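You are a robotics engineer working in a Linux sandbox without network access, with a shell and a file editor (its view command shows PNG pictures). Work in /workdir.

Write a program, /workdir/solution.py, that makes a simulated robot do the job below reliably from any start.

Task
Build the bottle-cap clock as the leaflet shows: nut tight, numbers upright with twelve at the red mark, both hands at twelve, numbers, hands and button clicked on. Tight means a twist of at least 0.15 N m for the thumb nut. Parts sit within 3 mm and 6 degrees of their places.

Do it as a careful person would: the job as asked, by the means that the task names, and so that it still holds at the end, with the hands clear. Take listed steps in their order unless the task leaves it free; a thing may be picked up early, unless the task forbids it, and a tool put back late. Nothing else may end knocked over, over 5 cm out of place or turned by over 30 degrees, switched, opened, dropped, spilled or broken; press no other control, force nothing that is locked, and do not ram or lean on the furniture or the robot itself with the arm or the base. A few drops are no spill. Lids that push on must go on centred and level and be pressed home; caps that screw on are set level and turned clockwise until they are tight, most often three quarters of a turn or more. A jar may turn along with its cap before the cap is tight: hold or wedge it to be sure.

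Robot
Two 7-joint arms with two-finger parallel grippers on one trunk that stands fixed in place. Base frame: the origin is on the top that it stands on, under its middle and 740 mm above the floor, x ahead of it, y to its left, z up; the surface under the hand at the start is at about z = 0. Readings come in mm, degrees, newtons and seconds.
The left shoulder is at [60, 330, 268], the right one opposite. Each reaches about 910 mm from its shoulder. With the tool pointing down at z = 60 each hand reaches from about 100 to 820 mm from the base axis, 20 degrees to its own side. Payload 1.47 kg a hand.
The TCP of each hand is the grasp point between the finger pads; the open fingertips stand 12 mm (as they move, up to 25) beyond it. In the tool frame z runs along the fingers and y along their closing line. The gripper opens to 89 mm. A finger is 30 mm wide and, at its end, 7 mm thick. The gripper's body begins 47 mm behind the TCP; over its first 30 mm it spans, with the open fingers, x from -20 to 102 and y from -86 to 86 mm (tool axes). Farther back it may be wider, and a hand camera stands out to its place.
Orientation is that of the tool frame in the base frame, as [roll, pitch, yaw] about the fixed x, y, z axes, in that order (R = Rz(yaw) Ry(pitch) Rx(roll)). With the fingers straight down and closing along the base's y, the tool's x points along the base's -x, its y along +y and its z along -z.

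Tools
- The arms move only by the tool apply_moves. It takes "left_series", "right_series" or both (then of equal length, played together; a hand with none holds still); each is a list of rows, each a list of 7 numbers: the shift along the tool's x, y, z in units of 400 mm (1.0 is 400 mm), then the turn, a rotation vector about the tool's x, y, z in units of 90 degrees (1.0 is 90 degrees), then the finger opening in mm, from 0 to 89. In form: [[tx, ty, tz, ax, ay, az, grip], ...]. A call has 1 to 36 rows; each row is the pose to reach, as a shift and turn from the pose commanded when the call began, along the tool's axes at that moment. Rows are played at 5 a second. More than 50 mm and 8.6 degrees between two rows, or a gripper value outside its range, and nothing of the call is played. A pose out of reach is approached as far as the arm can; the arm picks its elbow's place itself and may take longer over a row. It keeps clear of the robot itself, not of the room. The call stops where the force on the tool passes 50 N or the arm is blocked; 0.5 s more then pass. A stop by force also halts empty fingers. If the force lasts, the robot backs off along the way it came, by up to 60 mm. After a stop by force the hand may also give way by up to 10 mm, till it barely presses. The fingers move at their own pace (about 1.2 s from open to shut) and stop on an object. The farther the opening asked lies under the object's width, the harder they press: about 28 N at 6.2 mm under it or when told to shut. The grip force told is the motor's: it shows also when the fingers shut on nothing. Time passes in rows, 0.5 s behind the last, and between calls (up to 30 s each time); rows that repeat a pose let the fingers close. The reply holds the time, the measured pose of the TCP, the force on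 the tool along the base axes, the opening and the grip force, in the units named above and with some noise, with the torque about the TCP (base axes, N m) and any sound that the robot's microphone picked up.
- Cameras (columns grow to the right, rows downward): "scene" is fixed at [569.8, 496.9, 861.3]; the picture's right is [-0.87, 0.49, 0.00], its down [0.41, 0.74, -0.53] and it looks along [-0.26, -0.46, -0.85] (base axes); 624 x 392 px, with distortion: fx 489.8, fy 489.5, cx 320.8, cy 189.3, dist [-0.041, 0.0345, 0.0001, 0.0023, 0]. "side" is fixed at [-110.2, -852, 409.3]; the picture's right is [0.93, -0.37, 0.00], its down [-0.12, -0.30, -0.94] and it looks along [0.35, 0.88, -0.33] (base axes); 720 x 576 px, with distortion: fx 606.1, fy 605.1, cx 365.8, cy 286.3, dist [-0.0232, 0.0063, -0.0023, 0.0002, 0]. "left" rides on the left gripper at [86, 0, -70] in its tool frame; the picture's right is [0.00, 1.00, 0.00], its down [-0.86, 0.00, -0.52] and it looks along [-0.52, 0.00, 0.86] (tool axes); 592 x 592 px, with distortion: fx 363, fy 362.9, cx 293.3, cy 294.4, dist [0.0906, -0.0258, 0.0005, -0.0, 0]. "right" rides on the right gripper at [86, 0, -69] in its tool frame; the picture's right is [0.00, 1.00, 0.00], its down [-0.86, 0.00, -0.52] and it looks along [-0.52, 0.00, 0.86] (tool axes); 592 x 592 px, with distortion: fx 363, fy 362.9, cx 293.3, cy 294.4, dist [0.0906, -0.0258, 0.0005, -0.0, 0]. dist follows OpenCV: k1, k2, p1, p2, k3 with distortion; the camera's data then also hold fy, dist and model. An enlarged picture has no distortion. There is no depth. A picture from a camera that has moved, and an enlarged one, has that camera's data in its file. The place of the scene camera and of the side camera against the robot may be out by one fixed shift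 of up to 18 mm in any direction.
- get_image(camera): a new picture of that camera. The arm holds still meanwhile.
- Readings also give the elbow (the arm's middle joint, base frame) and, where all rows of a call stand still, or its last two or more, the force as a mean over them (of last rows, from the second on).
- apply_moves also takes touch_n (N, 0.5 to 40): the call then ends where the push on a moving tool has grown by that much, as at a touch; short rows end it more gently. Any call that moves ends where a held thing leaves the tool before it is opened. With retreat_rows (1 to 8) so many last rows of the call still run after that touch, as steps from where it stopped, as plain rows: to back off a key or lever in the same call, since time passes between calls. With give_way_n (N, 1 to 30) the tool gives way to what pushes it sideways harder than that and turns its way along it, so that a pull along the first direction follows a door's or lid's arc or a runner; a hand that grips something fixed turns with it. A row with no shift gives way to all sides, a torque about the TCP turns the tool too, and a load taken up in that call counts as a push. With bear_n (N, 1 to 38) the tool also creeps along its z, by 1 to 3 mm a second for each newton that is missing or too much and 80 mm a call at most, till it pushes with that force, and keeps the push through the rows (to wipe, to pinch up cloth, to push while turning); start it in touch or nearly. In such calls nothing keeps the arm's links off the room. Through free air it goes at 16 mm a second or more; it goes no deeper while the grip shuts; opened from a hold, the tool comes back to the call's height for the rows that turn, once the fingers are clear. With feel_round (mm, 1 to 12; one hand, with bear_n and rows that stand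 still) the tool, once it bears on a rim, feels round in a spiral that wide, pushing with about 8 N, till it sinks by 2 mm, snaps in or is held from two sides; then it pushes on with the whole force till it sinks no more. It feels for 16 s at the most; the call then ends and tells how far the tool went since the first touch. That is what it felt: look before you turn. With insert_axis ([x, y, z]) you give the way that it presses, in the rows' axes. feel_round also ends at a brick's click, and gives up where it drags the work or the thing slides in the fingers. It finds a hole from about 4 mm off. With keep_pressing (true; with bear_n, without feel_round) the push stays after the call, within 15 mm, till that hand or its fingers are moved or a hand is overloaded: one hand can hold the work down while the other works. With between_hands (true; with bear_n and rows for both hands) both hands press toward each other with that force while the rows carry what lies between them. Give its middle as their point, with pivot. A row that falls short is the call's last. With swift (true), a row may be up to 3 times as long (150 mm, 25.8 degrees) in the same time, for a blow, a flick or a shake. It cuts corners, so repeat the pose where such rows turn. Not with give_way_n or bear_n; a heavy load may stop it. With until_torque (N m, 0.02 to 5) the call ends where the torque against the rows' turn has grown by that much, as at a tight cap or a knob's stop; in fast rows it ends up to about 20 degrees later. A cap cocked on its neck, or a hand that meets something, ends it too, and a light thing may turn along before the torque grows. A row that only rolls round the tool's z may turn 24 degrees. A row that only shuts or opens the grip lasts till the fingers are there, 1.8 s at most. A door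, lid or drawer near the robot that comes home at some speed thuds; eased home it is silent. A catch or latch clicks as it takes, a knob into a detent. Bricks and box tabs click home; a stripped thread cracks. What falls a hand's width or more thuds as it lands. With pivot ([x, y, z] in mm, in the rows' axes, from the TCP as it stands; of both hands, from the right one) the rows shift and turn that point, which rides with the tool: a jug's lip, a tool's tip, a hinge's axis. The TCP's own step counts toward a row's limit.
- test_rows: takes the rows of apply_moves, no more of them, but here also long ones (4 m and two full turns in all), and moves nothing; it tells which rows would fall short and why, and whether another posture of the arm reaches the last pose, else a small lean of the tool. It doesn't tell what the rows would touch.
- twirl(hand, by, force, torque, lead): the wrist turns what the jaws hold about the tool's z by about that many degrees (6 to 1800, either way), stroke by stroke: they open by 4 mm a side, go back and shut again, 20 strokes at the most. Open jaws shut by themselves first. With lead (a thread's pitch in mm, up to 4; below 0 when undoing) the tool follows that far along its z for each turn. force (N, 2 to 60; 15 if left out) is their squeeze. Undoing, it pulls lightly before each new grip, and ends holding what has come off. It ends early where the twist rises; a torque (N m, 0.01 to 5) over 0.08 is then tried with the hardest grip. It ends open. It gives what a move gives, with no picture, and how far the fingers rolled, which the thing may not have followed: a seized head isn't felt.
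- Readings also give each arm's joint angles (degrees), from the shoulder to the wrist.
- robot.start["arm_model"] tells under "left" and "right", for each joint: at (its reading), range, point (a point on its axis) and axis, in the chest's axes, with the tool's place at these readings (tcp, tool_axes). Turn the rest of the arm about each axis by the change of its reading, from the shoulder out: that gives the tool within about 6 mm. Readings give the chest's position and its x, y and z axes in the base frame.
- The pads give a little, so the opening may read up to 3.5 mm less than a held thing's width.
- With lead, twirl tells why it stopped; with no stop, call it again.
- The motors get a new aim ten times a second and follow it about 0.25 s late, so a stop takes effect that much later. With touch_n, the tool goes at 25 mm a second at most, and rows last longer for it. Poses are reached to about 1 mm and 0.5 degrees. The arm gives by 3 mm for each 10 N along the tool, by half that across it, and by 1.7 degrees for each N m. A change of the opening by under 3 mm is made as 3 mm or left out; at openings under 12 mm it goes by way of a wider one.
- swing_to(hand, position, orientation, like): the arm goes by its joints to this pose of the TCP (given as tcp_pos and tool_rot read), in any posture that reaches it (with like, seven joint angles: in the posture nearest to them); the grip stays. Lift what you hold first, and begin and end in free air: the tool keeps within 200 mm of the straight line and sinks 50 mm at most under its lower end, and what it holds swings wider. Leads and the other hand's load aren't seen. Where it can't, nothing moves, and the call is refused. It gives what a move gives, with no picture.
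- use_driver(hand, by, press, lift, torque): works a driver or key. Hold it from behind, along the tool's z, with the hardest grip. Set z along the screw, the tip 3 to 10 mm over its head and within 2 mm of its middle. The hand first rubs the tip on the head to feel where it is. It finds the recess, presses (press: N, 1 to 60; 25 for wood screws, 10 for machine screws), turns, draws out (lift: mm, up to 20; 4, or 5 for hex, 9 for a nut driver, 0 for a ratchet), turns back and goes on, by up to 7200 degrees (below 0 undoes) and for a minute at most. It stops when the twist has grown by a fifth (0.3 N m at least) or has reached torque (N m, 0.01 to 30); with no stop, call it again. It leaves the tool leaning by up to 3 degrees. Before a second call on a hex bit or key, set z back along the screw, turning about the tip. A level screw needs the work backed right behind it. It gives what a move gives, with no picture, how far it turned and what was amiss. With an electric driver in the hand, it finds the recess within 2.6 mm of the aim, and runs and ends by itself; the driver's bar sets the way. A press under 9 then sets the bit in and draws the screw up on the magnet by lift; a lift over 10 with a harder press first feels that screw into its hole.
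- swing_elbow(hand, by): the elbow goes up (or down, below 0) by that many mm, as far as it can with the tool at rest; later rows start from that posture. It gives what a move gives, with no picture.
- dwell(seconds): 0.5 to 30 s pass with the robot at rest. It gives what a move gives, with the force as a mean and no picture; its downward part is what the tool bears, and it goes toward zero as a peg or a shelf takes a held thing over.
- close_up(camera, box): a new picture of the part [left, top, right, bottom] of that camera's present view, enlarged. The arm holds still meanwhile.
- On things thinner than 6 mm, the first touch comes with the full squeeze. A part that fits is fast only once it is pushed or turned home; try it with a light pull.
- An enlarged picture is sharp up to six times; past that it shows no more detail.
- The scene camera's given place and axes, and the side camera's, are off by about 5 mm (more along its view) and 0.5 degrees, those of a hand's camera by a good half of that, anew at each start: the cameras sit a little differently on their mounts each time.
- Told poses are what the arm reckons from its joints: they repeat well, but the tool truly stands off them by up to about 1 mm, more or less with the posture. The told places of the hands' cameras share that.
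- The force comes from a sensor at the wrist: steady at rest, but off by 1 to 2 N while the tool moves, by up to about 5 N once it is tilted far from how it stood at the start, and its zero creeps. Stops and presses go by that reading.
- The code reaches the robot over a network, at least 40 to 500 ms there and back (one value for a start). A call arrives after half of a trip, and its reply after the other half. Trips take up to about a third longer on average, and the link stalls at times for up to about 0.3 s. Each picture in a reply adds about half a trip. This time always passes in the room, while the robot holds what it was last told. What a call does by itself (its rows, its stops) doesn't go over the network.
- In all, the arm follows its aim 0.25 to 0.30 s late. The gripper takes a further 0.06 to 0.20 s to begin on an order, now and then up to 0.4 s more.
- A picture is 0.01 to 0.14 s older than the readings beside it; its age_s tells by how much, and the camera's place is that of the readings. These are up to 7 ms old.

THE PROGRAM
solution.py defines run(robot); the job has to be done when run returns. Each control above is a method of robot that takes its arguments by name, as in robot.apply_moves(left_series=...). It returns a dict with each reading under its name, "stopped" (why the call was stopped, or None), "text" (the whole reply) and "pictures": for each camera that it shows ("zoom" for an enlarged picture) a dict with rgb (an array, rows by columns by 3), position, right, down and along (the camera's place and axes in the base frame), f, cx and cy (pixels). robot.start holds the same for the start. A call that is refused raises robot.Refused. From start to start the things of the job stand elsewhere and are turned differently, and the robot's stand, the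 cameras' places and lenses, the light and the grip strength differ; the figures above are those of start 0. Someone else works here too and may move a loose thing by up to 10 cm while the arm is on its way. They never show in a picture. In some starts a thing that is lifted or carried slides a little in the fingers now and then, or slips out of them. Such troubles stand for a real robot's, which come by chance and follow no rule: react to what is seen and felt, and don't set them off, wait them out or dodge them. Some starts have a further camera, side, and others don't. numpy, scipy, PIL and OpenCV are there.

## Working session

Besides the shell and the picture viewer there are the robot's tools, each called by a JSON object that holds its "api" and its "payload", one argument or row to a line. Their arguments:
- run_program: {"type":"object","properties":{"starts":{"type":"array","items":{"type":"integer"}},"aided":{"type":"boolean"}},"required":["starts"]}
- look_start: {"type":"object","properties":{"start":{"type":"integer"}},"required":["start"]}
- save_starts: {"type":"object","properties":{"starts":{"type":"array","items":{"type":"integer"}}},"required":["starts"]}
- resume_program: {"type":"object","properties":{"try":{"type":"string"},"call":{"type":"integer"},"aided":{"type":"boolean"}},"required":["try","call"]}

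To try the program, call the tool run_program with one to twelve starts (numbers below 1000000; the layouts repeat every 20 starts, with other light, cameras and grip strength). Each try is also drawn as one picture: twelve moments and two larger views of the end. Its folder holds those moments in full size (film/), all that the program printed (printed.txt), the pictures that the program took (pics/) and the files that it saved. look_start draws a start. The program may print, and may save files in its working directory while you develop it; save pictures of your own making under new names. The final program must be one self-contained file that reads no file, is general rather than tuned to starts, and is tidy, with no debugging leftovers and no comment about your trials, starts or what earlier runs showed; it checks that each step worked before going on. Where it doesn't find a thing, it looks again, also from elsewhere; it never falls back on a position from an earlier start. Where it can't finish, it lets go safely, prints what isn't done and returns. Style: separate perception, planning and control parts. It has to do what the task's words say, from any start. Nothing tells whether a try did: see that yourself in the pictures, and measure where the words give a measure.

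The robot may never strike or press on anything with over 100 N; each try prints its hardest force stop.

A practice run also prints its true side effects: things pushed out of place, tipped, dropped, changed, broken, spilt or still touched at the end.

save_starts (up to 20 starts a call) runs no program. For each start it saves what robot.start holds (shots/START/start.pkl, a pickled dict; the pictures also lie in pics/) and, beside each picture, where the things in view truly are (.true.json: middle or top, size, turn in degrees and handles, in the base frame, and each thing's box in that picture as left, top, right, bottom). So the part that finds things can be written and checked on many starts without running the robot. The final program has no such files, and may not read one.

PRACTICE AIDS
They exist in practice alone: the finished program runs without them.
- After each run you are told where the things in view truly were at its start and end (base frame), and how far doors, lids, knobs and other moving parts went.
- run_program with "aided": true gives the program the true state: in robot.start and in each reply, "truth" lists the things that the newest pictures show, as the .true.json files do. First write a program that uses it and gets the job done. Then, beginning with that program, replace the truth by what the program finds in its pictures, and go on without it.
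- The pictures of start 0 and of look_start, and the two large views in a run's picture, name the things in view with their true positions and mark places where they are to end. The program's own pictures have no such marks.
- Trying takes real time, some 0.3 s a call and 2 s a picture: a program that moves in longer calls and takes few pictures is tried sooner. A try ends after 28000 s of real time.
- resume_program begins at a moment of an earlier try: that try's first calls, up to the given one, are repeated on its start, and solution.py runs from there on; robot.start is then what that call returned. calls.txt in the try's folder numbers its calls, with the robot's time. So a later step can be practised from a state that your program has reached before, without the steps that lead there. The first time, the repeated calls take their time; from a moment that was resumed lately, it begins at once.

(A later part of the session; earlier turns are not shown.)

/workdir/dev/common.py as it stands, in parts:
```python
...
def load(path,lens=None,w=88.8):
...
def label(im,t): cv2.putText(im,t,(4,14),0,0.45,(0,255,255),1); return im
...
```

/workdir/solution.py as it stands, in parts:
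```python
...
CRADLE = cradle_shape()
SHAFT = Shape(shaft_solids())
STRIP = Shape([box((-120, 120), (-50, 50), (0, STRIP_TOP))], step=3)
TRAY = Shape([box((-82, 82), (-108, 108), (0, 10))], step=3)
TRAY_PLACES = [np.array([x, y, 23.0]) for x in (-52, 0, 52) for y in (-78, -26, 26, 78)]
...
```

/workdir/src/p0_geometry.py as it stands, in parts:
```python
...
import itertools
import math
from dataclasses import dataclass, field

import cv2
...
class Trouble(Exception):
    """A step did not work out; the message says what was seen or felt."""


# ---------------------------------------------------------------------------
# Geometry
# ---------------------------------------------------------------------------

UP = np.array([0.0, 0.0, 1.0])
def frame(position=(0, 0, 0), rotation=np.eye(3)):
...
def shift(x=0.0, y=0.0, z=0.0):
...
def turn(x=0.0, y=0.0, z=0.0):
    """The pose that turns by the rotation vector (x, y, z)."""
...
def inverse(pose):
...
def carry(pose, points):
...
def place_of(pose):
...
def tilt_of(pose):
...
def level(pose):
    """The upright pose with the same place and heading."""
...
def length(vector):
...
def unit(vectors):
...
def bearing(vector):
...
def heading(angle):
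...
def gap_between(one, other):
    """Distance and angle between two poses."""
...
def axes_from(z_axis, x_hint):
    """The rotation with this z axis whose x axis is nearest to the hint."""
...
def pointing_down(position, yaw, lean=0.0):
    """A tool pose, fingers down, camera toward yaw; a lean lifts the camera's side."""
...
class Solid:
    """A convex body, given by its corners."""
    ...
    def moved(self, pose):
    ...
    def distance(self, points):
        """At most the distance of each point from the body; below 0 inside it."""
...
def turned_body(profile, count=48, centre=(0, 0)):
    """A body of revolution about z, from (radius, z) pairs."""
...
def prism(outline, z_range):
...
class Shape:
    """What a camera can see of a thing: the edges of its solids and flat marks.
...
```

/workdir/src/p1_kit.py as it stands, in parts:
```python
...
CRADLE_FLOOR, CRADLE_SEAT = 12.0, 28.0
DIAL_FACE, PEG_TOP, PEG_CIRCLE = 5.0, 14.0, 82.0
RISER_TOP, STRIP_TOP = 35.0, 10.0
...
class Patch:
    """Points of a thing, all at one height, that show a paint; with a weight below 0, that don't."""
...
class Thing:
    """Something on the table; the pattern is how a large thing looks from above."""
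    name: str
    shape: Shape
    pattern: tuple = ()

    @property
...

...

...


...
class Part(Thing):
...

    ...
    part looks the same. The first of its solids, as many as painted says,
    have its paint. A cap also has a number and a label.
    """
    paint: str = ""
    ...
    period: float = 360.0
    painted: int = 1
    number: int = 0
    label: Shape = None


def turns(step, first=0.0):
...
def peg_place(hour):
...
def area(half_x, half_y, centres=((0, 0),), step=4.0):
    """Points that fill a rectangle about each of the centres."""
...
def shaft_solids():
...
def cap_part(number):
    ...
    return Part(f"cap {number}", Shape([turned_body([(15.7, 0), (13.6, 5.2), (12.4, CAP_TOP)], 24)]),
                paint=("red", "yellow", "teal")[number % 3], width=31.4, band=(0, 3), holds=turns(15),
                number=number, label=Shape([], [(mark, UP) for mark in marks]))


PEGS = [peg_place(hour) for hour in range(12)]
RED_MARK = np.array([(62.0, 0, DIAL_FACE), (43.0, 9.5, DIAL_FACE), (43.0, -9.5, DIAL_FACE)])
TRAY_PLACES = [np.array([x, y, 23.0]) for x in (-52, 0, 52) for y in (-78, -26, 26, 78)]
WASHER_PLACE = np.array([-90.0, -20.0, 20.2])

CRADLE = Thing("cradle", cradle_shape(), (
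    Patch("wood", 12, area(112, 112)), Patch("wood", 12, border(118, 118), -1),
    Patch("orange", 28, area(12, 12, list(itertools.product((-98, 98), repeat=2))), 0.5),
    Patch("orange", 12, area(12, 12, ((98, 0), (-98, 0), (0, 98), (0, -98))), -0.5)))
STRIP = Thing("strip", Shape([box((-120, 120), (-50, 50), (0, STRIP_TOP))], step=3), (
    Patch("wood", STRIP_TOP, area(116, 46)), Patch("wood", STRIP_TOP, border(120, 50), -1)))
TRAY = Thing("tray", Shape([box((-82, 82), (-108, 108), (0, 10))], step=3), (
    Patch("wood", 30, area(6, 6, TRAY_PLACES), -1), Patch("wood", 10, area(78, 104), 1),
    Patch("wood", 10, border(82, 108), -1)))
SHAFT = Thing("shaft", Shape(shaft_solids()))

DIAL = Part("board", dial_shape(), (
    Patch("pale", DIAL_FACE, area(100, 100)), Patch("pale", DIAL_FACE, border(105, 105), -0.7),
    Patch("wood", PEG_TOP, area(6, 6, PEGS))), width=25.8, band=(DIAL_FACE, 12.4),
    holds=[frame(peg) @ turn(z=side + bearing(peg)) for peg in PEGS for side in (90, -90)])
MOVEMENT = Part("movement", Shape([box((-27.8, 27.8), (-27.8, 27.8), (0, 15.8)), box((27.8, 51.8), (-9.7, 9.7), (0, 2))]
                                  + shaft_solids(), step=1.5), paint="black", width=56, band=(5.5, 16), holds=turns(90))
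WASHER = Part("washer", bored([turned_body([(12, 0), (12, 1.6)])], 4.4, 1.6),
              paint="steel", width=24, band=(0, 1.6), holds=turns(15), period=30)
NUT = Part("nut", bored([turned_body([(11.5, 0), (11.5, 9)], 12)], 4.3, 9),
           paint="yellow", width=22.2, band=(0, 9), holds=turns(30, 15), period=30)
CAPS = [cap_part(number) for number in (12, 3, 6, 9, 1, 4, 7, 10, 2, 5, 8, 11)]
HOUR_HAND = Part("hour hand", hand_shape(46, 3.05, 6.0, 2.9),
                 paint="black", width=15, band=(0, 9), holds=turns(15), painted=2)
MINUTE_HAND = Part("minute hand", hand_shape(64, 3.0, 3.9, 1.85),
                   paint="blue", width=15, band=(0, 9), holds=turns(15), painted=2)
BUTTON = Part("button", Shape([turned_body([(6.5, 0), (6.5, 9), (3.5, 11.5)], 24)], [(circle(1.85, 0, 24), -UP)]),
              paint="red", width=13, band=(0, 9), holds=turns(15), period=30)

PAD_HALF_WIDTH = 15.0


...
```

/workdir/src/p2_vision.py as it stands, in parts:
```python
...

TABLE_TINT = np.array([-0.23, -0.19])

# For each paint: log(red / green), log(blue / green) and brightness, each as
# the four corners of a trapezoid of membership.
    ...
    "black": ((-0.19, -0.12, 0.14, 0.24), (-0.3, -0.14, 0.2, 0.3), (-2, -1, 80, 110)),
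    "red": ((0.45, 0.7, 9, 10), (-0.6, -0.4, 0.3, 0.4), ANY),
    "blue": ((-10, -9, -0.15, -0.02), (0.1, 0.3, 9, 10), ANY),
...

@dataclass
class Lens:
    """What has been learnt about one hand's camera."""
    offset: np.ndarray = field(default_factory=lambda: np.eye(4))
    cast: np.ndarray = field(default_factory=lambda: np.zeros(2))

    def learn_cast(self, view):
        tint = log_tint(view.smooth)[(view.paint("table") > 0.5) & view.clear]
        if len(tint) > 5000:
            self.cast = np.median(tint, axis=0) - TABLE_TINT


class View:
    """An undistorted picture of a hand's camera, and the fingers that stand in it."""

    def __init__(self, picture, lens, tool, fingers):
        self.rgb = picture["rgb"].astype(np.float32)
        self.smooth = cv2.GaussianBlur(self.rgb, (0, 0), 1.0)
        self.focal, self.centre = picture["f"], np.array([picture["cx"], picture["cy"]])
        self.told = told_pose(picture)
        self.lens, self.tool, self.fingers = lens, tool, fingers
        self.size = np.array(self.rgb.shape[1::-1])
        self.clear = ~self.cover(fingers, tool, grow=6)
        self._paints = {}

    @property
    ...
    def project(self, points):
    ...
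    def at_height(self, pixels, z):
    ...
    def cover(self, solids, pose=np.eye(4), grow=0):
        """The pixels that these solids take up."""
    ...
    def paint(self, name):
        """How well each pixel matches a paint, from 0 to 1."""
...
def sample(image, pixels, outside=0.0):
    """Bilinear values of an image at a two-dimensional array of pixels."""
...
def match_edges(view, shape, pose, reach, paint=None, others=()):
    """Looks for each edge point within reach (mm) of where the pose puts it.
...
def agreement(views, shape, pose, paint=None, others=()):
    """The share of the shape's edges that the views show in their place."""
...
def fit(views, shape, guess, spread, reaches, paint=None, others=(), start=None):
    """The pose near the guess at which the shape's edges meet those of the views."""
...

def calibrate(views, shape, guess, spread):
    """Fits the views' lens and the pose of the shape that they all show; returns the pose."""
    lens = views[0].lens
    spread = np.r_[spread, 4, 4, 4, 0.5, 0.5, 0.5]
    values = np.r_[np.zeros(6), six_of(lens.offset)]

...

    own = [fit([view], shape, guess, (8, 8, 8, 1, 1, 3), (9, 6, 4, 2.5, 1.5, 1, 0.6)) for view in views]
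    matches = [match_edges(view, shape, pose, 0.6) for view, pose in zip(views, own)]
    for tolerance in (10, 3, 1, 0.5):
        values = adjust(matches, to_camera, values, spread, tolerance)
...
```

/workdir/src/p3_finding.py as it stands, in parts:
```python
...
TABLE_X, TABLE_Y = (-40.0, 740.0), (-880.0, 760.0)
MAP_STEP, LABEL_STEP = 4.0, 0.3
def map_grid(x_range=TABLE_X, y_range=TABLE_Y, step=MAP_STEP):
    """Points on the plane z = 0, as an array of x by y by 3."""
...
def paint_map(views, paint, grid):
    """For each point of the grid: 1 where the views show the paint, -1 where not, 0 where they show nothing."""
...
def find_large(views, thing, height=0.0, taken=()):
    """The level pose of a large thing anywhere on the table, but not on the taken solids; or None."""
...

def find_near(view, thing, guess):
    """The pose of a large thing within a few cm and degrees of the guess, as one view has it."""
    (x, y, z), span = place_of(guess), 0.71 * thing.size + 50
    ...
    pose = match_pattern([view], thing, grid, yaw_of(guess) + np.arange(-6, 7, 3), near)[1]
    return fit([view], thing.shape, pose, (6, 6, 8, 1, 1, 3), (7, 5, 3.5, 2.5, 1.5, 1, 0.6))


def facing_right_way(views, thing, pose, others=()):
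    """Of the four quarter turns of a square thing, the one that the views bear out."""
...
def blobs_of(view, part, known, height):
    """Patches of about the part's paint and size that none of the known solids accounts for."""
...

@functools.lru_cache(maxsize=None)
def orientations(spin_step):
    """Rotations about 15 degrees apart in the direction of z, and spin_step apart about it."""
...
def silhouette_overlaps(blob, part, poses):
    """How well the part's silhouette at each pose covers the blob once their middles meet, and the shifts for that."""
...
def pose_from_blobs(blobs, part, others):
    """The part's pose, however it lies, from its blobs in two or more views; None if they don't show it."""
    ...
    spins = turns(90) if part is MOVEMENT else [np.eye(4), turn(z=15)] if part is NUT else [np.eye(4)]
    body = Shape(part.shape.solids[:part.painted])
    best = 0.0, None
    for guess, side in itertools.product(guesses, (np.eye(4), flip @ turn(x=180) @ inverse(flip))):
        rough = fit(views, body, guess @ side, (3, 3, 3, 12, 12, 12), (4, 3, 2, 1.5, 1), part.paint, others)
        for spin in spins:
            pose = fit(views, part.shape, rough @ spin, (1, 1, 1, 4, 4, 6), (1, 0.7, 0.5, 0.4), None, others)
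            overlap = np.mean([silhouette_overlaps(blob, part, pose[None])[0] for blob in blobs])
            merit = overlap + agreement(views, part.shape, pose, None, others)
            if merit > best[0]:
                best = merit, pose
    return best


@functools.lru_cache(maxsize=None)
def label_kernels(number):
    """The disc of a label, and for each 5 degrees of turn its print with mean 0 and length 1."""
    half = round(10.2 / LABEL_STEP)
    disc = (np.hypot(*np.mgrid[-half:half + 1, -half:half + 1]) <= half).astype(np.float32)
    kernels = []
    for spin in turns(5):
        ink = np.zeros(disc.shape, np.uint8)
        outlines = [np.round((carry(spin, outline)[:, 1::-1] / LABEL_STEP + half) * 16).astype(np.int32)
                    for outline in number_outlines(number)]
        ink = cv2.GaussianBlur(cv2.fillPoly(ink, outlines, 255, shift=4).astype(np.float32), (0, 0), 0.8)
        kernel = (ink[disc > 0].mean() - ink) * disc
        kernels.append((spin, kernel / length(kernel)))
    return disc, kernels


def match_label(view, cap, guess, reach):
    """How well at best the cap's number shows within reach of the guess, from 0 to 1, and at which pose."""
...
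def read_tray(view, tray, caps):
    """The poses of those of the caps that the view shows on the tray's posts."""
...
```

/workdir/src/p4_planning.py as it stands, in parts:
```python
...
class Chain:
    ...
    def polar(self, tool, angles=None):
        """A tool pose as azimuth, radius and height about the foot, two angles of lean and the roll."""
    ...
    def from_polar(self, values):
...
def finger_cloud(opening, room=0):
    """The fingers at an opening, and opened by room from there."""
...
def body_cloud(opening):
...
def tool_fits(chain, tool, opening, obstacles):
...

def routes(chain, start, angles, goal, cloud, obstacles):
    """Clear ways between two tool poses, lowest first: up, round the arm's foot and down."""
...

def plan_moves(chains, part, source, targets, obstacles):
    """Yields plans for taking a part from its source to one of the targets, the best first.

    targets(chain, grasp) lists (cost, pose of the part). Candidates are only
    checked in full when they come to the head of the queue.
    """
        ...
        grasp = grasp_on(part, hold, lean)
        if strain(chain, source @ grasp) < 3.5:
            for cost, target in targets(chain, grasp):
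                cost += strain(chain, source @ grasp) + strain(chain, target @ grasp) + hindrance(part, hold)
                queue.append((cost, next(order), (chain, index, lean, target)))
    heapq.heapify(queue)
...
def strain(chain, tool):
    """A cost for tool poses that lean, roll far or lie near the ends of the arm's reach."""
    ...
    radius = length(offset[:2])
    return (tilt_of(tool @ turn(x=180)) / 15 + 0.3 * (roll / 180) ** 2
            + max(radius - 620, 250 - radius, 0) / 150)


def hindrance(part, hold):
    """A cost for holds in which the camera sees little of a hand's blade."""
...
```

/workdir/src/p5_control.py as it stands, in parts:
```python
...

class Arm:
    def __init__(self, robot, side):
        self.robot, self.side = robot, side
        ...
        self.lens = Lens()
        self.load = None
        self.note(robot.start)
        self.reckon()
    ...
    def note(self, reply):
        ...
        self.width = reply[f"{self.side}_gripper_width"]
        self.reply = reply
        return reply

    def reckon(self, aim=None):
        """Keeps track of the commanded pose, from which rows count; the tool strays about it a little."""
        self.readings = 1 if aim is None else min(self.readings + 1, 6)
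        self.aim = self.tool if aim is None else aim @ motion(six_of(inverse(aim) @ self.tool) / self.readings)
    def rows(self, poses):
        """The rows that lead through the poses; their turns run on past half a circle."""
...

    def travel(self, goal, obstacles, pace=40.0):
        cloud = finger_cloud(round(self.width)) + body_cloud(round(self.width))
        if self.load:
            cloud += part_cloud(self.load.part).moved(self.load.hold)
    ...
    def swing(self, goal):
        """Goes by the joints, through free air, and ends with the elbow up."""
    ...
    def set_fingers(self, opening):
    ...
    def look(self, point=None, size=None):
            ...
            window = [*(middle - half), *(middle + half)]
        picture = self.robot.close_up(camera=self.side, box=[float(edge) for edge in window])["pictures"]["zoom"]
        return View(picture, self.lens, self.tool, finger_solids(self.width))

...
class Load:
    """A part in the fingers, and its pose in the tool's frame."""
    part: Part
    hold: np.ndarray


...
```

View /workdir/tmp/s.png

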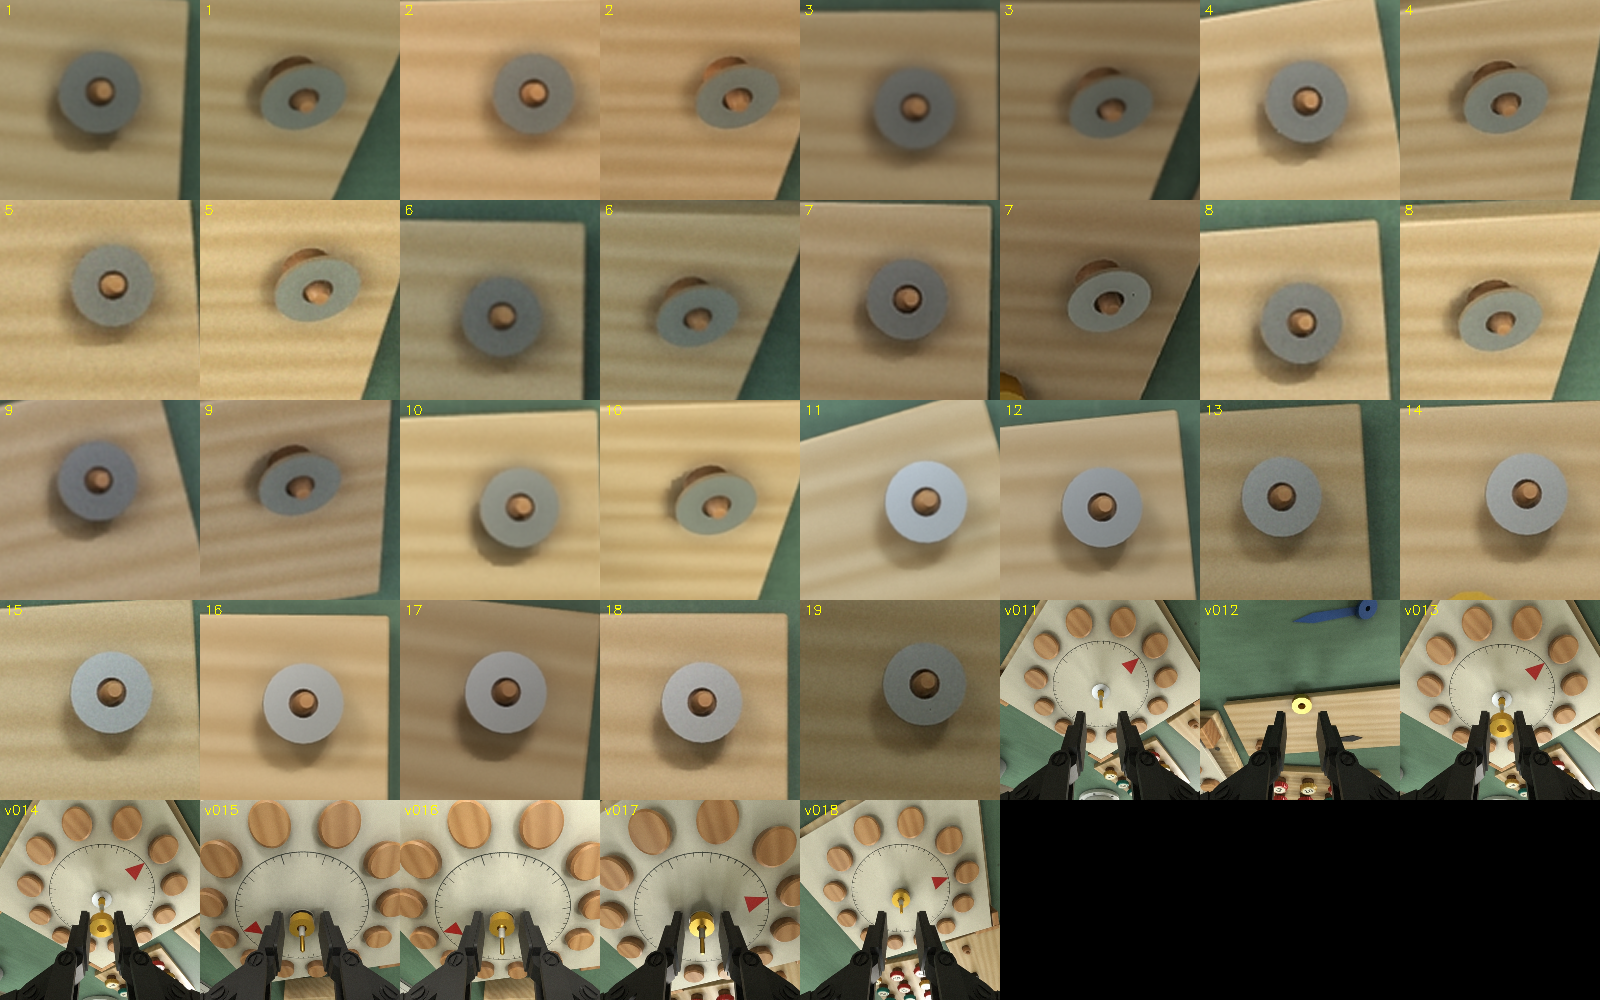

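```bash
cd /workdir && python3 - <<'EOF'
import re
# ---- kit
s=open('src/p1_kit.py').read()
s=s.replace('''    """Something on the table; the pattern is how a large thing looks from above."""
    name: str
    shape: Shape
    pattern: tuple = ()
''','''    """Something on the table.

    The pattern is how a large thing looks from above, and the front is what
    tells its four quarter turns apart.
    """
    name: str
    shape: Shape
    pattern: tuple = ()
    front: tuple = ()
''')
s=s.replace('''    have its paint. A cap also has a number and a label.
''','''    have its paint. Let go at a tilt under topple, it falls upright. A cap
    also has a number and a label.
''')
s=s.replace('''    painted: int = 1
''','''    painted: int = 1
    topple: float = 35.0
''')
s=s.replace('''band=(0, 3), holds=turns(15),
                number=number,''','''band=(0, 4.5), holds=turns(15),
                topple=70, number=number,''')
s=s.replace('''(0, 98), (0, -98))), -0.5)))''','''(0, 98), (0, -98))), -0.5)),
    (Patch("orange", 16.6, area(0, 8, [(-31.8, 0)])), Patch("orange", 14, area(0, 8, [(31.8, 0)]), -1)))''')
s=s.replace('''    Patch("wood", PEG_TOP, area(6, 6, PEGS))), width=25.8,''','''    Patch("wood", PEG_TOP, area(6, 6, PEGS))),
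    (Patch("red", DIAL_FACE, area(4, 4, [(49, 0)])),), width=25.8,''')
s=s.replace('''SHAFT = Thing("shaft", Shape(shaft_solids()))
''','''SHAFT = Shape(shaft_solids())
RISER = turned_body([(100, 0), (100, RISER_TOP)], 16)
''')
s=s.replace('WASHER_PLACE = np.array([-90.0, -20.0, 20.2])\n','')
s=s.replace('''holds=turns(30, 15), period=30)''','''holds=turns(30, 15), period=30, topple=55)''')
s=s.replace('''PAD_HALF_WIDTH = 15.0
''','''
@dataclass
class Seat:
    """Where a part ends, as the height of its underside above that of the cradle or the board.

    It begins to enter mouth mm higher, and may come to rest up to slack mm
    higher until it is screwed or clicked home. It is let go drop mm higher.
    """
    height: float
    mouth: float
    slack: float
    drop: float = 0.0


SEATS = {MOVEMENT: Seat(CRADLE_FLOOR, 5, 1.5), DIAL: Seat(CRADLE_SEAT, 42, 1.5), WASHER: Seat(DIAL_FACE, 37, 2.5, 4),
         NUT: Seat(6.6, 35.5, 7.2), HOUR_HAND: Seat(17.8, 24.5, 2.5), MINUTE_HAND: Seat(27.8, 14.5, 2.5),
         BUTTON: Seat(38, 4.5, 2.5), **{cap: Seat(9.2, 5, 2.5) for cap in CAPS}}

PAD_HALF_WIDTH = 15.0
''')
open('src/p1_kit.py','w').write(s)
# ---- vision
s=open('src/p2_vision.py').read()
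s=s.replace('''    "red": (''','''    "steel": ((-0.16, -0.1, 0.05, 0.1), (-0.16, -0.08, 0.3, 0.4), (35, 55, 300, 301)),
    "red": (''')
s=s.replace('''        self.clear = ~self.cover(fingers, tool, grow=6)
''','''        self.clear = ~self.cover(fingers, tool, grow=6)
        self.clear[max(0, round(self.centre[1] + HOUSING_SLOPE * self.focal)):] = False
''')
s=s.replace('''TABLE_TINT = np.array([-0.23, -0.19])
''','''TABLE_TINT = np.array([-0.23, -0.19])
HOUSING_SLOPE = 0.72  # Below this slope of its rays a camera may see its own gripper.
''')
s=s.replace('''def calibrate(views, shape, guess, spread):
    """Fits the views' lens and the pose of the shape that they all show; returns the pose."""
    lens = views[0].lens
    spread = np.r_[spread, 4, 4, 4, 0.5, 0.5, 0.5]
''','''def calibrate(views, shape, guess, own_poses, others):
    """Fits the views' lens and the pose of a shape that each view shows at its own pose; returns the pose."""
    lens = views[0].lens
    spread = np.array([8, 8, 0, 0.2, 0.2, 3, 4, 4, 4, 0.5, 0.5, 0.5])
''')
s=s.replace('''    own = [fit([view], shape, guess, (8, 8, 8, 1, 1, 3), (9, 6, 4, 2.5, 1.5, 1, 0.6)) for view in views]
    matches = [match_edges(view, shape, pose, 0.6) for view, pose in zip(views, own)]
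''','''    matches = [match_edges(view, shape, pose, 0.6, None, others) for view, pose in zip(views, own_poses)]
''')
open('src/p2_vision.py','w').write(s)
# ---- finding
s=open('src/p3_finding.py').read()
a=s.index('def facing_right_way'); b=s.index('@dataclass\nclass Blob')
s=s[:a]+'''def facing_right_way(views, thing, pose):
    """Of the four quarter turns of a square thing, the one at which the views show its front."""
    def likeness(turned):
        return sum(patch.weight * paint_map(views, patch.paint, carry(turned, [
            np.c_[patch.points, np.full(len(patch.points), patch.z)]])).mean() for patch in thing.front)

    return max((pose @ spin for spin in turns(90)), key=likeness)


def find_papers(views, taken):
    """Wedges, side by side, that hold the leaflet and the card, which lean back behind the work."""
    grid = map_grid((470, TABLE_X[1]))
    pale = paint_map(views, "pale", grid) > 0.3
    for view in views:
        pale &= sample(view.cover(taken, grow=12).astype(np.float32), view.project(grid)) == 0
    pale = ndimage.binary_opening(ndimage.binary_closing(pale, iterations=3), np.ones((8, 8)))
    wedges = []
    for first in range(0, grid.shape[1], 10):
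        points = grid[:, first:first + 10][pale[:, first:first + 10]]
        if len(points):
            foot = points[:, 0].min() - MAP_STEP
            wedges.append(Solid([(foot + x, y, z) for x, z in ((0, 0), (200, 0), (160, 300))
                                 for y in (points[:, 1].min() - MAP_STEP, points[:, 1].max() + MAP_STEP)]))
    return wedges


'''+s[b:]
a=s.index('    body = Shape(part.shape.solids[:part.painted])'); b=s.index('@functools.lru_cache(maxsize=None)\ndef label_kernels')
s=s[:a]+'''    body = Shape(part.shape.solids[:part.painted])
    best = 1.2, None
    for guess, side in itertools.product(guesses, (np.eye(4), flip @ turn(x=180) @ inverse(flip))):
        rough = fit(views, body, guess @ side, (3, 3, 3, 12, 12, 12), (4, 3, 2, 1.5, 1), part.paint, others)
        for spin in spins:
            pose, shown = refine(views, part, rough @ spin, (1, 1, 1, 4, 4, 6), 1, others)
            merit = shown + np.mean([silhouette_overlaps(blob, part, pose[None])[0] for blob in blobs])
            if merit > best[0]:
                best = merit, pose
    return best[1]


def refine(views, part, guess, spread, reach, others=()):
    """The part's pose within reach of the guess, and the share of its edges that show there."""
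    reaches = [step for step in (3, 2, 1.4, 1, 0.7, 0.5, 0.4) if step <= reach]
    facing = [view for view in views if unit(place_of(view.pose) - place_of(guess)) @ guess[:3, 2] > 0.4]
    if part.label and facing:
        score, start = match_label(facing[0], part, guess, reach + 3)
        guess = frame(place_of(guess), start[:3, :3])
        pose = fit(facing, part.label, guess, spread, (0.7, 0.5, 0.4, 0.3), None, others, start)
        return pose, agreement(facing, part.label, pose, None, others) if score > 0.65 else 0.0
    if part.label:
        pose = fit(views, part.shape, guess, spread, [*reaches[:-2], 1], part.paint, others)
        return pose, 0.5 + 0.3 * agreement(views, part.shape, pose, part.paint, others)
    pose = fit(views, part.shape, guess, spread, reaches, None, others)
    return pose, agreement(views, part.shape, pose, None, others)


'''+s[b:]
s+='''

def bare_table(views, grid):
    """For each point of the grid, how far the nearest spot is that the views don't show as bare table."""
    bare = ndimage.binary_closing(paint_map(views, "table", grid) > 0)
    return ndimage.distance_transform_edt(bare) * MAP_STEP
'''
open('src/p3_finding.py','w').write(s)
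# ---- planning
s=open('src/p4_planning.py').read()
s=s.replace('''@dataclass
class Cloud:''','''class Bench:
    """Where the things on the table are known to be, and which parts are fitted."""

    def __init__(self, chains):
        self.poses, self.fitted = {}, []
        self.robot = [turned_body([(60, 0), (60, 330)], 12, centre)
                      for centre in [(10, 0)] + [chain.foot[:2] for chain in chains]]
        self.papers, self.stands, self.bare_spots = [], [], []

    def solids(self, thing):
        return [solid.moved(self.poses[thing]) for solid in thing.shape.solids]

    def obstacles(self, without=None):
        return (self.robot + self.papers + self.stands
                + [solid for thing in self.poses if thing is not without for solid in self.solids(thing)])

    def near(self, point, without, within=150):
        """The solids that may hide something at the point."""
        return [solid for solid in self.obstacles(without) if solid.distance(point) < within and solid.high[2] > point[2]]

    def lookalikes(self, part):
        """Solids in which the part's paint may show without being the part."""
        solids = [solid for thing in self.poses if isinstance(thing, Part) and thing not in (part, DIAL)
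                  for solid in self.solids(thing)]
        if DIAL in self.poses and part.paint == "red":
            solids.append(prism(RED_MARK[:, :2], (DIAL_FACE - 1, DIAL_FACE)).moved(self.poses[DIAL]))
        return self.robot + self.papers + solids

    def move_board(self, pose):
        """Takes a new pose for the board; what is fitted moves along."""
        change = pose @ inverse(self.poses[DIAL])
        for part in {DIAL, *self.fitted}:
            self.poses[part] = change @ self.poses[part]

    def seat(self, part):
        """The pose in which the part is to end."""
        base = self.poses[CRADLE if part in (MOVEMENT, DIAL) else DIAL]
        if part is MOVEMENT:
            x, y = 0, 0
        elif part.number:
            x, y, _ = peg_place(part.number)
        else:
            x, y, _ = carry(inverse(base) @ self.poses[MOVEMENT], (0, 0, 45))
        return base @ shift(x, y, SEATS[part].height)

    def free_spots(self, part, point, count=3):
        """Places on the bare table, near a point, with room for the part and the fingers."""
        obstacles, spots = self.obstacles(part), []
        for spot in sorted(self.bare_spots, key=lambda spot: length(spot - point)):
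            if (len(spots) < count and all(length(spot - other) > 70 for other in spots)
                    and min(solid.distance(spot + 5 * UP) for solid in obstacles) > 40 + part.size / 3):
                spots.append(spot)
        return spots


@dataclass
class Cloud:''')
s=s.replace('''def routes(chain''','''def parking_pose(chain, bench):
    """High up and to the arm's own side of the cradle."""
    side = np.sign(chain.foot[1])
    aside = np.clip(side * bench.poses[CRADLE][1, 3] + 150, 0, 250) if CRADLE in bench.poses else 0
    return chain.from_polar((side * math.degrees(math.asin(aside / 290)), 290, 330, 0, 0, 0))


def vantages(arm, point, height, rolls, obstacles):
    """Tool poses, one near each roll, from which the camera sees the point from different sides."""
    chain, (ahead, _, behind) = arm.chain, place_of(arm.mount)
    azimuth, chosen = bearing(point - chain.foot), []
    stands = [(roll, abs(slant - 25) / 30, pointing_down(point, azimuth + roll, lean)
               @ shift(x=(height - behind) * math.tan(math.radians(slant)) - ahead, z=-height))
              for roll in range(-150, 151, 15) for lean in (0, -15, 15, -30, 30) for slant in (25, 10, 35)]

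    def sight(tool):
        return unit(place_of(tool @ arm.mount) - point)

    def cost(stand, wanted):
        roll, slant_cost, tool = stand
        alike = sum(max(0, 0.5 - length(sight(tool) - sight(other))) for other in chosen)
        return abs(roll - wanted) / 60 + slant_cost + strain(chain, tool) + 8 * alike

    for wanted in rolls:
        for *_, tool in sorted(stands, key=lambda stand: cost(stand, wanted))[:120]:
            if tool_fits(chain, tool, arm.opening, obstacles):
                chosen.append(tool)
                break
    return chosen


def routes(chain''')
s=s.replace('''def plan_moves(''','''def resting_targets(part, spots):
    """Poses in which a part can be let go over one of the spots; the more upright, the cheaper."""
    corners, middle = part.corners, part.middle

    def targets(chain, grasp):
        options = []
        for lean in range(-60, 61, 5):
            tilt = tilt_of(pointing_down((0, 0, 0), 0, lean) @ inverse(grasp))
            options.append((tilt / 8 + 6 * (tilt > part.topple), lean))
        options.sort(key=lambda option: option[0] + lean_strain(abs(option[1])))
        found = []
        for cost, lean in options[:2] + [option for option in options[2:] if option[1] in (-30, -15, 40)]:
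            for rank, spot in enumerate(spots):
                for roll in (0, 90, -90):
                    pose = pointing_down((0, 0, 0), bearing(spot - chain.foot) + roll, lean) @ inverse(grasp)
                    x, y, _ = spot - carry(pose, middle)
                    pose = shift(x, y, -carry(pose, corners)[:, 2].min()) @ pose
                    found += [(cost + 0.2 * rank + drop / 5, shift(z=drop) @ pose)
                              for drop in ((0, 3) if lean > -30 else (0, 3, 10, 20))]
        return found

    return targets


def plan_moves(''')
s=s.replace('''    return (tilt_of(tool @ turn(x=180)) / 15 + 0.3 * (roll / 180) ** 2
            + max(radius - 620, 250 - radius, 0) / 150)
''','''    lean = math.degrees(math.acos(min(1.0, max(-1.0, -tool[2, 2]))))
    return lean_strain(lean) + 0.3 * (roll / 180) ** 2 + max(radius - 620, 250 - radius, 0) / 150


def lean_strain(lean):
    return lean / 15 + (max(lean - 40, 0) / 20) ** 2
''')
s=s.replace('''        if strain(chain, source @ grasp) < 3.5:
            for cost, target in targets(chain, grasp):
                cost += strain(chain, source @ grasp) + strain(chain, target @ grasp) + hindrance(part, hold)
''','''        effort = strain(chain, source @ grasp) + hindrance(part, hold) + 0.7 * (chain is not chains[0])
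        if effort < most_effort:
            for cost, target in targets(chain, grasp):
                cost += effort + strain(chain, target @ grasp)
''')
s=s.replace('def plan_moves(chains, part, source, targets, obstacles):','def plan_moves(chains, part, source, targets, obstacles, most_effort):')
s=s.replace('''    targets(chain, grasp) lists (cost, pose of the part). Candidates are only
    checked in full when they come to the head of the queue.''','''    targets(chain, grasp) lists (cost, pose of the part). The first chain is
    preferred. Candidates are only checked in full at the head of the queue.''')
open('src/p4_planning.py','w').write(s)
# ---- control
s=open('src/p5_control.py').read()
s=s.replace('''        self.load = None
        self.note''','''        self.load, self.clicked = None, False
        self.note''')
s=s.replace('''        self.reply = reply
        return reply
''','''        self.reply = reply
        self.listen(reply)

    def listen(self, reply):
        self.clicked |= bool(re.search(r"heard.*(snap|click)", reply["text"]))
''')
s=s.replace('''        picture = self.robot.close_up(camera=self.side, box=[float(edge) for edge in window])["pictures"]["zoom"]
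        return View(picture, self.lens,''','''        reply = self.robot.close_up(camera=self.side, box=[float(edge) for edge in window])
        self.listen(reply)
        return View(reply["pictures"]["zoom"], self.lens,''')
s=s.replace('''    def travel(self, goal, obstacles, pace=40.0):
        cloud = finger_cloud(round(self.width)) + body_cloud(round(self.width))
''','''    def press(self, force):
        """From a touch, pushes straight down with about this force and eases off again."""
        touch = self.aim
        deep = shift(z=-CLICK_TRAVEL - force / STIFFNESS) @ touch
        poses = subdivide([touch, deep], 1.0) + [deep] * 2 + subdivide([deep, shift(z=-CLICK_TRAVEL / 2) @ touch], 2.0)
        self.note(self.robot.apply_moves(**self.rows(poses)))
        if self.reply["stopped"]:
            self.reckon()
            raise Trouble(f"a press was stopped: {self.reply['stopped']}")
        self.aim = poses[-1]

    def screw(self, by, torque):
        """Turns what stands between the jaws, following its thread; tells whether it became tight."""
        self.note(self.robot.twirl(hand=self.side, by=by, force=15, torque=torque, lead=math.copysign(THREAD_PITCH, by)))
        self.opening = self.width
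        tight = "rose to the torque" in (self.reply["stopped"] or "")
        self.reckon()
        return tight

    def travel(self, goal, obstacles, pace=40.0):
        opening = round(self.width if self.load else max(self.width, self.opening))
        cloud = finger_cloud(opening) + body_cloud(opening)
''')
s=s.replace('''class Arm:
''','''STIFFNESS = 2.8  # N for each mm that the arm is told to go beyond a touch
CLICK_TRAVEL = 1.0
THREAD_PITCH = 1.0


class Arm:
''')
s=s.replace('''    """A part in the fingers, and its pose in the tool's frame."""
    part: Part
    hold: np.ndarray
''','''    """A part in the fingers, its pose in the tool's frame, and where it came from."""
    part: Part
    hold: np.ndarray
    source: np.ndarray
''')
open('src/p5_control.py','w').write(s)
s=open('src/p0_geometry.py').read()
s=s.replace('import math\n','import math\nimport re\n')
open('src/p0_geometry.py','w').write(s)
EOF
cat > src/p6_looking.py <<'EOF'


# ---------------------------------------------------------------------------
# Control: two arms that take turns, and looking for things with them
# ---------------------------------------------------------------------------

# Rounds of views from high above: the arm, the camera's x and y, and its heading.
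SURVEYS = ((("left", 300, 330, 160), ("left", 300, 30, 180), ("right", 300, -400, 200)),
           (("right", 370, -520, 170), ("right", 380, -200, 200), ("left", 380, 120, 160), ("left", 350, 380, 190)))
SURVEY_HEIGHT, WIDE_HEIGHT, CLOSE_HEIGHT = 520.0, 290.0, 75.0
LOOSE_PARTS = (WASHER, NUT, HOUR_HAND, MINUTE_HAND, BUTTON)
WELL_SEEN = 0.55


class Crew:
    """Both arms; one works at a time while the other keeps out of its way."""

    def __init__(self, robot):
        self.arms = {side: Arm(robot, side) for side in ("left", "right")}
        self.bench = Bench([arm.chain for arm in self.arms.values()])
        self.arm = self.arms["left"]
        self.calibrated_on = {}
        self.overviews = []

    @property
    def chains(self):
        return [self.arm.chain] + [arm.chain for arm in self.arms.values() if arm is not self.arm]

    def use(self, chain):
        for arm in self.arms.values():
            if arm.chain is chain:
                self.arm = arm
            else:
                self.park(arm)

    def use_for(self, *points):
        """Sets to work the arm that reaches the points best, with its camera calibrated."""
        def effort(chain):
            far = max(length((point - chain.foot)[:2]) for point in points)
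            return max(far - 640, 0) + far / 100 + 4 * (chain is not self.arm.chain)

        self.use(min(self.chains, key=effort))
        self.calibrate()

    def park(self, arm):
        goal = parking_pose(arm.chain, self.bench)
        if gap_between(arm.tool, goal)[0] > 30:
            self.rise(arm)
            arm.swing(goal)

    def rise(self, arm):
        """Lifts the tool into free air."""
        azimuth, radius, z, *_, roll = arm.chain.polar(arm.tool, arm.angles)
        if z < 220:
            arm.travel(arm.chain.from_polar((azimuth, np.clip(radius, 270, 430), 260, 0, 0, roll)), self.obstacles())

    def freshen(self):
        """Brings the arm back into its usual posture, elbow up."""
        self.rise(self.arm)
        azimuth, radius, z, *_ = self.arm.chain.polar(self.arm.tool)
        self.arm.swing(self.arm.chain.from_polar((azimuth, np.clip(radius, 270, 400), max(z, 280), 0, 0, 0)))

    def obstacles(self):
        return self.bench.obstacles()

    def visit(self, point, height, rolls):
        """Takes the camera to a vantage near each roll in turn, beginning at the nearer end."""
        arm, obstacles = self.arm, self.obstacles()
        arm.opening = max(arm.opening, 89.0 if height > 150 else 60.0)
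        now = arm.chain.polar(arm.tool, arm.angles)[5]
        tools = vantages(arm, point, height, sorted(rolls, reverse=abs(max(rolls) - now) < abs(min(rolls) - now)), obstacles)
        if len(tools) < min(len(rolls), 2):
            raise Trouble(f"the {arm.side} arm has no vantage of {np.round(point)}")
        for tool in tools:
            arm.travel(tool, obstacles)
            yield arm

    def survey(self, stands):
        """Views of the whole table from high above."""
        views = []
        for side, x, y, yaw in stands:
            self.use(self.arms[side].chain)
            self.rise(self.arm)
            self.arm.swing(frame((x, y, SURVEY_HEIGHT), axes_from(-UP, heading(yaw - 90))) @ inverse(self.arm.mount))
            self.arm.set_fingers(89)
            if not self.arm.lens.cast.any():
                self.arm.lens.learn_cast(self.arm.look())
            views.append(self.arm.look())
        return views

    def get_bearings(self):
        """Finds the large things, the papers and the movement."""
        bench, views = self.bench, []
        for stands in SURVEYS:
            views += self.survey(stands)
            for thing in (CRADLE, DIAL, TRAY, STRIP):
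                taken = [bench.solids(other)[0] for other in bench.poses]
                pose = bench.poses.get(thing, find_large(views, thing, RISER_TOP * (thing is DIAL), taken))
                if pose is not None:
                    bench.poses[thing] = pose
            missing = [thing.name for thing in (CRADLE, DIAL, TRAY, STRIP) if thing not in bench.poses]
            if not missing:
                break
        else:
            raise Trouble(f"not found: {', '.join(missing)}")
        bench.poses[DIAL] = facing_right_way(views, DIAL, bench.poses[DIAL])
        bench.stands = [RISER.moved(shift(z=-RISER_TOP) @ bench.poses[DIAL])]
        self.add_overviews(views)

    def add_overviews(self, views):
        """Learns from wide views where the papers stand and where the table is bare."""
        self.overviews += views
        self.bench.papers = find_papers(self.overviews, self.bench.stands[:1] + self.bench.solids(DIAL)[:1])
        grid = map_grid((150, 560))
        roomy = bare_table(self.overviews, grid) > 45
        self.bench.bare_spots = list(grid[::5, ::5][roomy[::5, ::5]])

    def calibrate(self):
        """Measures how the working arm's camera sits, on the cradle or on the board once that lies there."""
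        arm, bench = self.arm, self.bench
        thing = DIAL if DIAL in bench.fitted else CRADLE
        if self.calibrated_on.get(arm.side) is thing:
            return
        guess = level(bench.poses[thing])
        guess[2, 3] = CRADLE_SEAT * (thing is DIAL)
        point = carry(guess, thing.middle)
        views = [arm.look(point, 1.15 * thing.size) for height, rolls in ((215, (0,)), (100, (-120, -40, 40, 120)))
                 for _ in self.visit(point, height, rolls)]
        others = [solid for part in bench.fitted if part is not thing for solid in bench.solids(part)]
        own_poses = [find_near(view, thing, guess) for view in views]
        pose = calibrate(views, thing.shape, guess, own_poses, others)
        pose = facing_right_way(views, thing, pose)
        if agreement(views, thing.shape, pose, None, others) < 0.45:
            raise Trouble(f"the {arm.side} camera does not show the {thing.name} as expected")
        if thing is DIAL:
            bench.move_board(pose)
        else:
            bench.poses[thing] = pose
        self.calibrated_on[arm.side] = thing

    def see(self, part, guess, spread, reach, others=None):
        """The part's pose near the guess, from where the camera stands; None if it isn't there."""
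        point = carry(guess, part.middle)
        view = self.arm.look(point, 1.15 * part.size + 16)
        if others is None:
            others = self.bench.near(point, part)
        pose, shown = refine([view], part, guess, spread, reach, others)
        return pose if shown > WELL_SEEN else None

    def check_base(self):
        """Measures anew the cradle, or the board once that lies on it, from where the camera stands."""
        arm, bench = self.arm, self.bench
        thing = DIAL if DIAL in bench.fitted else CRADLE
        others = [solid for part in bench.fitted if part is not thing for solid in bench.solids(part)]
        if arm.load:
            others += [solid.moved(arm.tool @ arm.load.hold) for solid in arm.load.part.shape.solids]
        view = arm.look(carry(bench.poses[thing], thing.middle), 1.05 * thing.size)
        pose = fit([view], thing.shape, bench.poses[thing], (2, 2, 0.5, 0.1, 0.1, 0.7), (3, 2, 1.4, 1, 0.6), None, others)
        if agreement([view], thing.shape, pose, None, others) < 0.4:
            raise Trouble(f"the {thing.name} does not show where it was")
        if thing is DIAL:
            bench.move_board(pose)
        else:
            bench.poses[thing] = pose

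    def measure_shaft(self):
        """Measures where the movement's shaft stands."""
        bench = self.bench
        point, views = carry(bench.poses[MOVEMENT], (0, 0, 42)), []
        for arm in self.visit(point, 65, (-45, 45)):
            views.append(arm.look(point, 60))
        self.check_base()
        others = [solid for part in bench.fitted if part is not MOVEMENT for solid in bench.solids(part)]
        pose = fit(views, SHAFT, bench.poses[MOVEMENT], (2, 2, 0.5, 0, 0, 0), (2, 1.5, 1, 0.6, 0.4, 0.3), None, others)
        if agreement(views, SHAFT, pose, None, others) < 0.35:
            raise Trouble("the shaft does not show in the middle of the board")
        bench.poses[MOVEMENT] = pose

    def wide_view(self, point):
        self.use_for(point)
        return next(self.visit(point, WIDE_HEIGHT, (0,))).look()

    def take_stock(self):
        """Finds the loose parts about the strip and reads the caps on the tray."""
        bench = self.bench
        view = self.wide_view(place_of(bench.poses[STRIP]) + (30, 0, 0))
        bench.poses[STRIP] = level(find_near(view, STRIP, bench.poses[STRIP], held=True))
        self.add_overviews([view])
        self.read_caps()
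        for part in LOOSE_PARTS:
            self.find_in([view], part)
        if WASHER in bench.poses:
            x, y, z = place_of(bench.poses[WASHER])
            bench.stands.append(turned_body([(8.5, 0), (8.5, max(z - 1, 1))], 12, (x, y)))

    def read_caps(self):
        bench = self.bench
        point = carry(bench.poses[TRAY], (0, 0, 25))
        self.use_for(point)
        for arm in self.visit(point, 210, (-90, 90)):
            view = arm.look(point, 280)
            bench.poses[TRAY] = level(find_near(view, TRAY, bench.poses[TRAY], held=True))
            unread = [cap for cap in CAPS if cap not in bench.poses]
            bench.poses.update(read_tray(view, bench.poses[TRAY], unread))
            if all(cap in bench.poses for cap in CAPS):
                break
        bench.stands += [turned_body([(13, 0), (13, 26)], 12, carry(bench.poses[TRAY], place)[:2]) for place in TRAY_PLACES]

    def find_in(self, views, part):
        """Takes a close look at what the wide views show of the part's paint; tells whether that was the part."""
        if part is DIAL:
            return self.find_board(views)
        tried = []
        for view in views:
            for blob in blobs_of(view, part, self.bench.lookalikes(part), 12)[:3]:
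                point = self.on_surface(view, blob.middle, part)
                if all(length(point - other) > 25 for other in tried):
                    tried.append(point)
                    if self.locate(part, point):
                        return True
        return False

    def on_surface(self, view, pixel, part):
        """The point just above whatever lies under a pixel."""
        points = np.array([view.at_height(pixel, z) for z in range(70, 0, -2)])
        gaps = np.min([solid.distance(points) for solid in self.bench.obstacles(part)], axis=0)
        return points[np.argmax((gaps < 4) | (points[:, 2] < 5))]

    def locate(self, part, point):
        """Measures from three sides how a part lies near the point; tells whether it is there."""
        self.use_for(point, place_of(self.bench.poses[CRADLE]))
        known, blobs = self.bench.lookalikes(part), []
        for arm in self.visit(point, CLOSE_HEIGHT + part.size / 2, (-90, 0, 90)):
            view = arm.look(point, 1.3 * part.size + 40)
            found = blobs_of(view, part, known, point[2])
            if found:
                blobs.append(min(found, key=lambda blob: length(blob.middle - view.project(point))))
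        pose = pose_from_blobs(blobs, part, self.bench.near(point - 5 * UP, part)) if len(blobs) > 1 else None
        if pose is None:
            return False
        if part in (WASHER, NUT) and tilt_of(pose) > 90:
            pose = pose @ frame(part.middle) @ turn(x=180) @ frame(-part.middle)
        if tilt_of(pose) < 4:
            pose = refine([blob.view for blob in blobs], part, level(pose), (1, 1, 1, 0, 0, 2), 1)[0]
        self.bench.poses[part] = pose
        return True

    def find_board(self, views):
        guess = find_large(views, DIAL, RISER_TOP)
        if guess is None:
            return False
        point = carry(guess, DIAL.middle)
        self.use_for(point, place_of(self.bench.poses[CRADLE]))
        views = [arm.look(point, 330) for arm in self.visit(point, 210, (-60, 60))]
        pose = fit(views, DIAL.shape, find_near(views[-1], DIAL, guess), (5, 5, 15, 5, 5, 3), (6, 4, 3, 2, 1.4, 1, 0.6))
        if agreement(views, DIAL.shape, pose) < WELL_SEEN:
            return False
        self.bench.poses[DIAL] = facing_right_way(views, DIAL, level(pose) if tilt_of(pose) < 1 else pose)
        return True

    def search(self, part, last_seen):
        """Looks for a part where it was last seen, then where it may have got to, then everywhere."""
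        bench = self.bench
        bench.poses.pop(part, None)
        if last_seen is None and self.find_in(self.overviews, part):
            return
        for point in [last_seen] + [place_of(bench.poses[thing]) for thing in (CRADLE, STRIP, TRAY)]:
            if point is not None and self.find_in([self.wide_view(point * (1, 1, 0))], part):
                return
        for stands in SURVEYS:
            if self.find_in(self.survey(stands), part):
                return
        raise Missing(f"the {part.name} is nowhere to be seen")
EOF
python3 - <<'EOF'
s=open('/workdir/src/p3_finding.py').read()
s=s.replace('''def find_near(view, thing, guess):
    """The pose of a large thing within a few cm and degrees of the guess, as one view has it."""''','''def find_near(view, thing, guess, held=False):
    """The pose of a large thing within a few cm and degrees of the guess, as one view has it; held keeps it level."""''')
s=s.replace('''    return fit([view], thing.shape, pose, (6, 6, 8, 1, 1, 3), (7, 5, 3.5, 2.5, 1.5, 1, 0.6))''','''    spread = (6, 6, 0, 0, 0, 3) if held else (6, 6, 8, 1, 1, 3)
    return fit([view], thing.shape, pose, spread, (7, 5, 3.5, 2.5, 1.5, 1, 0.6))''')
open('/workdir/src/p3_finding.py','w').write(s)
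s=open('/workdir/src/p0_geometry.py').read()
s=s.replace('''    """A step did not work out; the message says what was seen or felt."""
''','''    """A step did not work out; the message says what was seen or felt."""


class Missing(Trouble):
    """Trying again would not help."""
''')
open('/workdir/src/p0_geometry.py','w').write(s)
EOF
```

```text
(no output)
```

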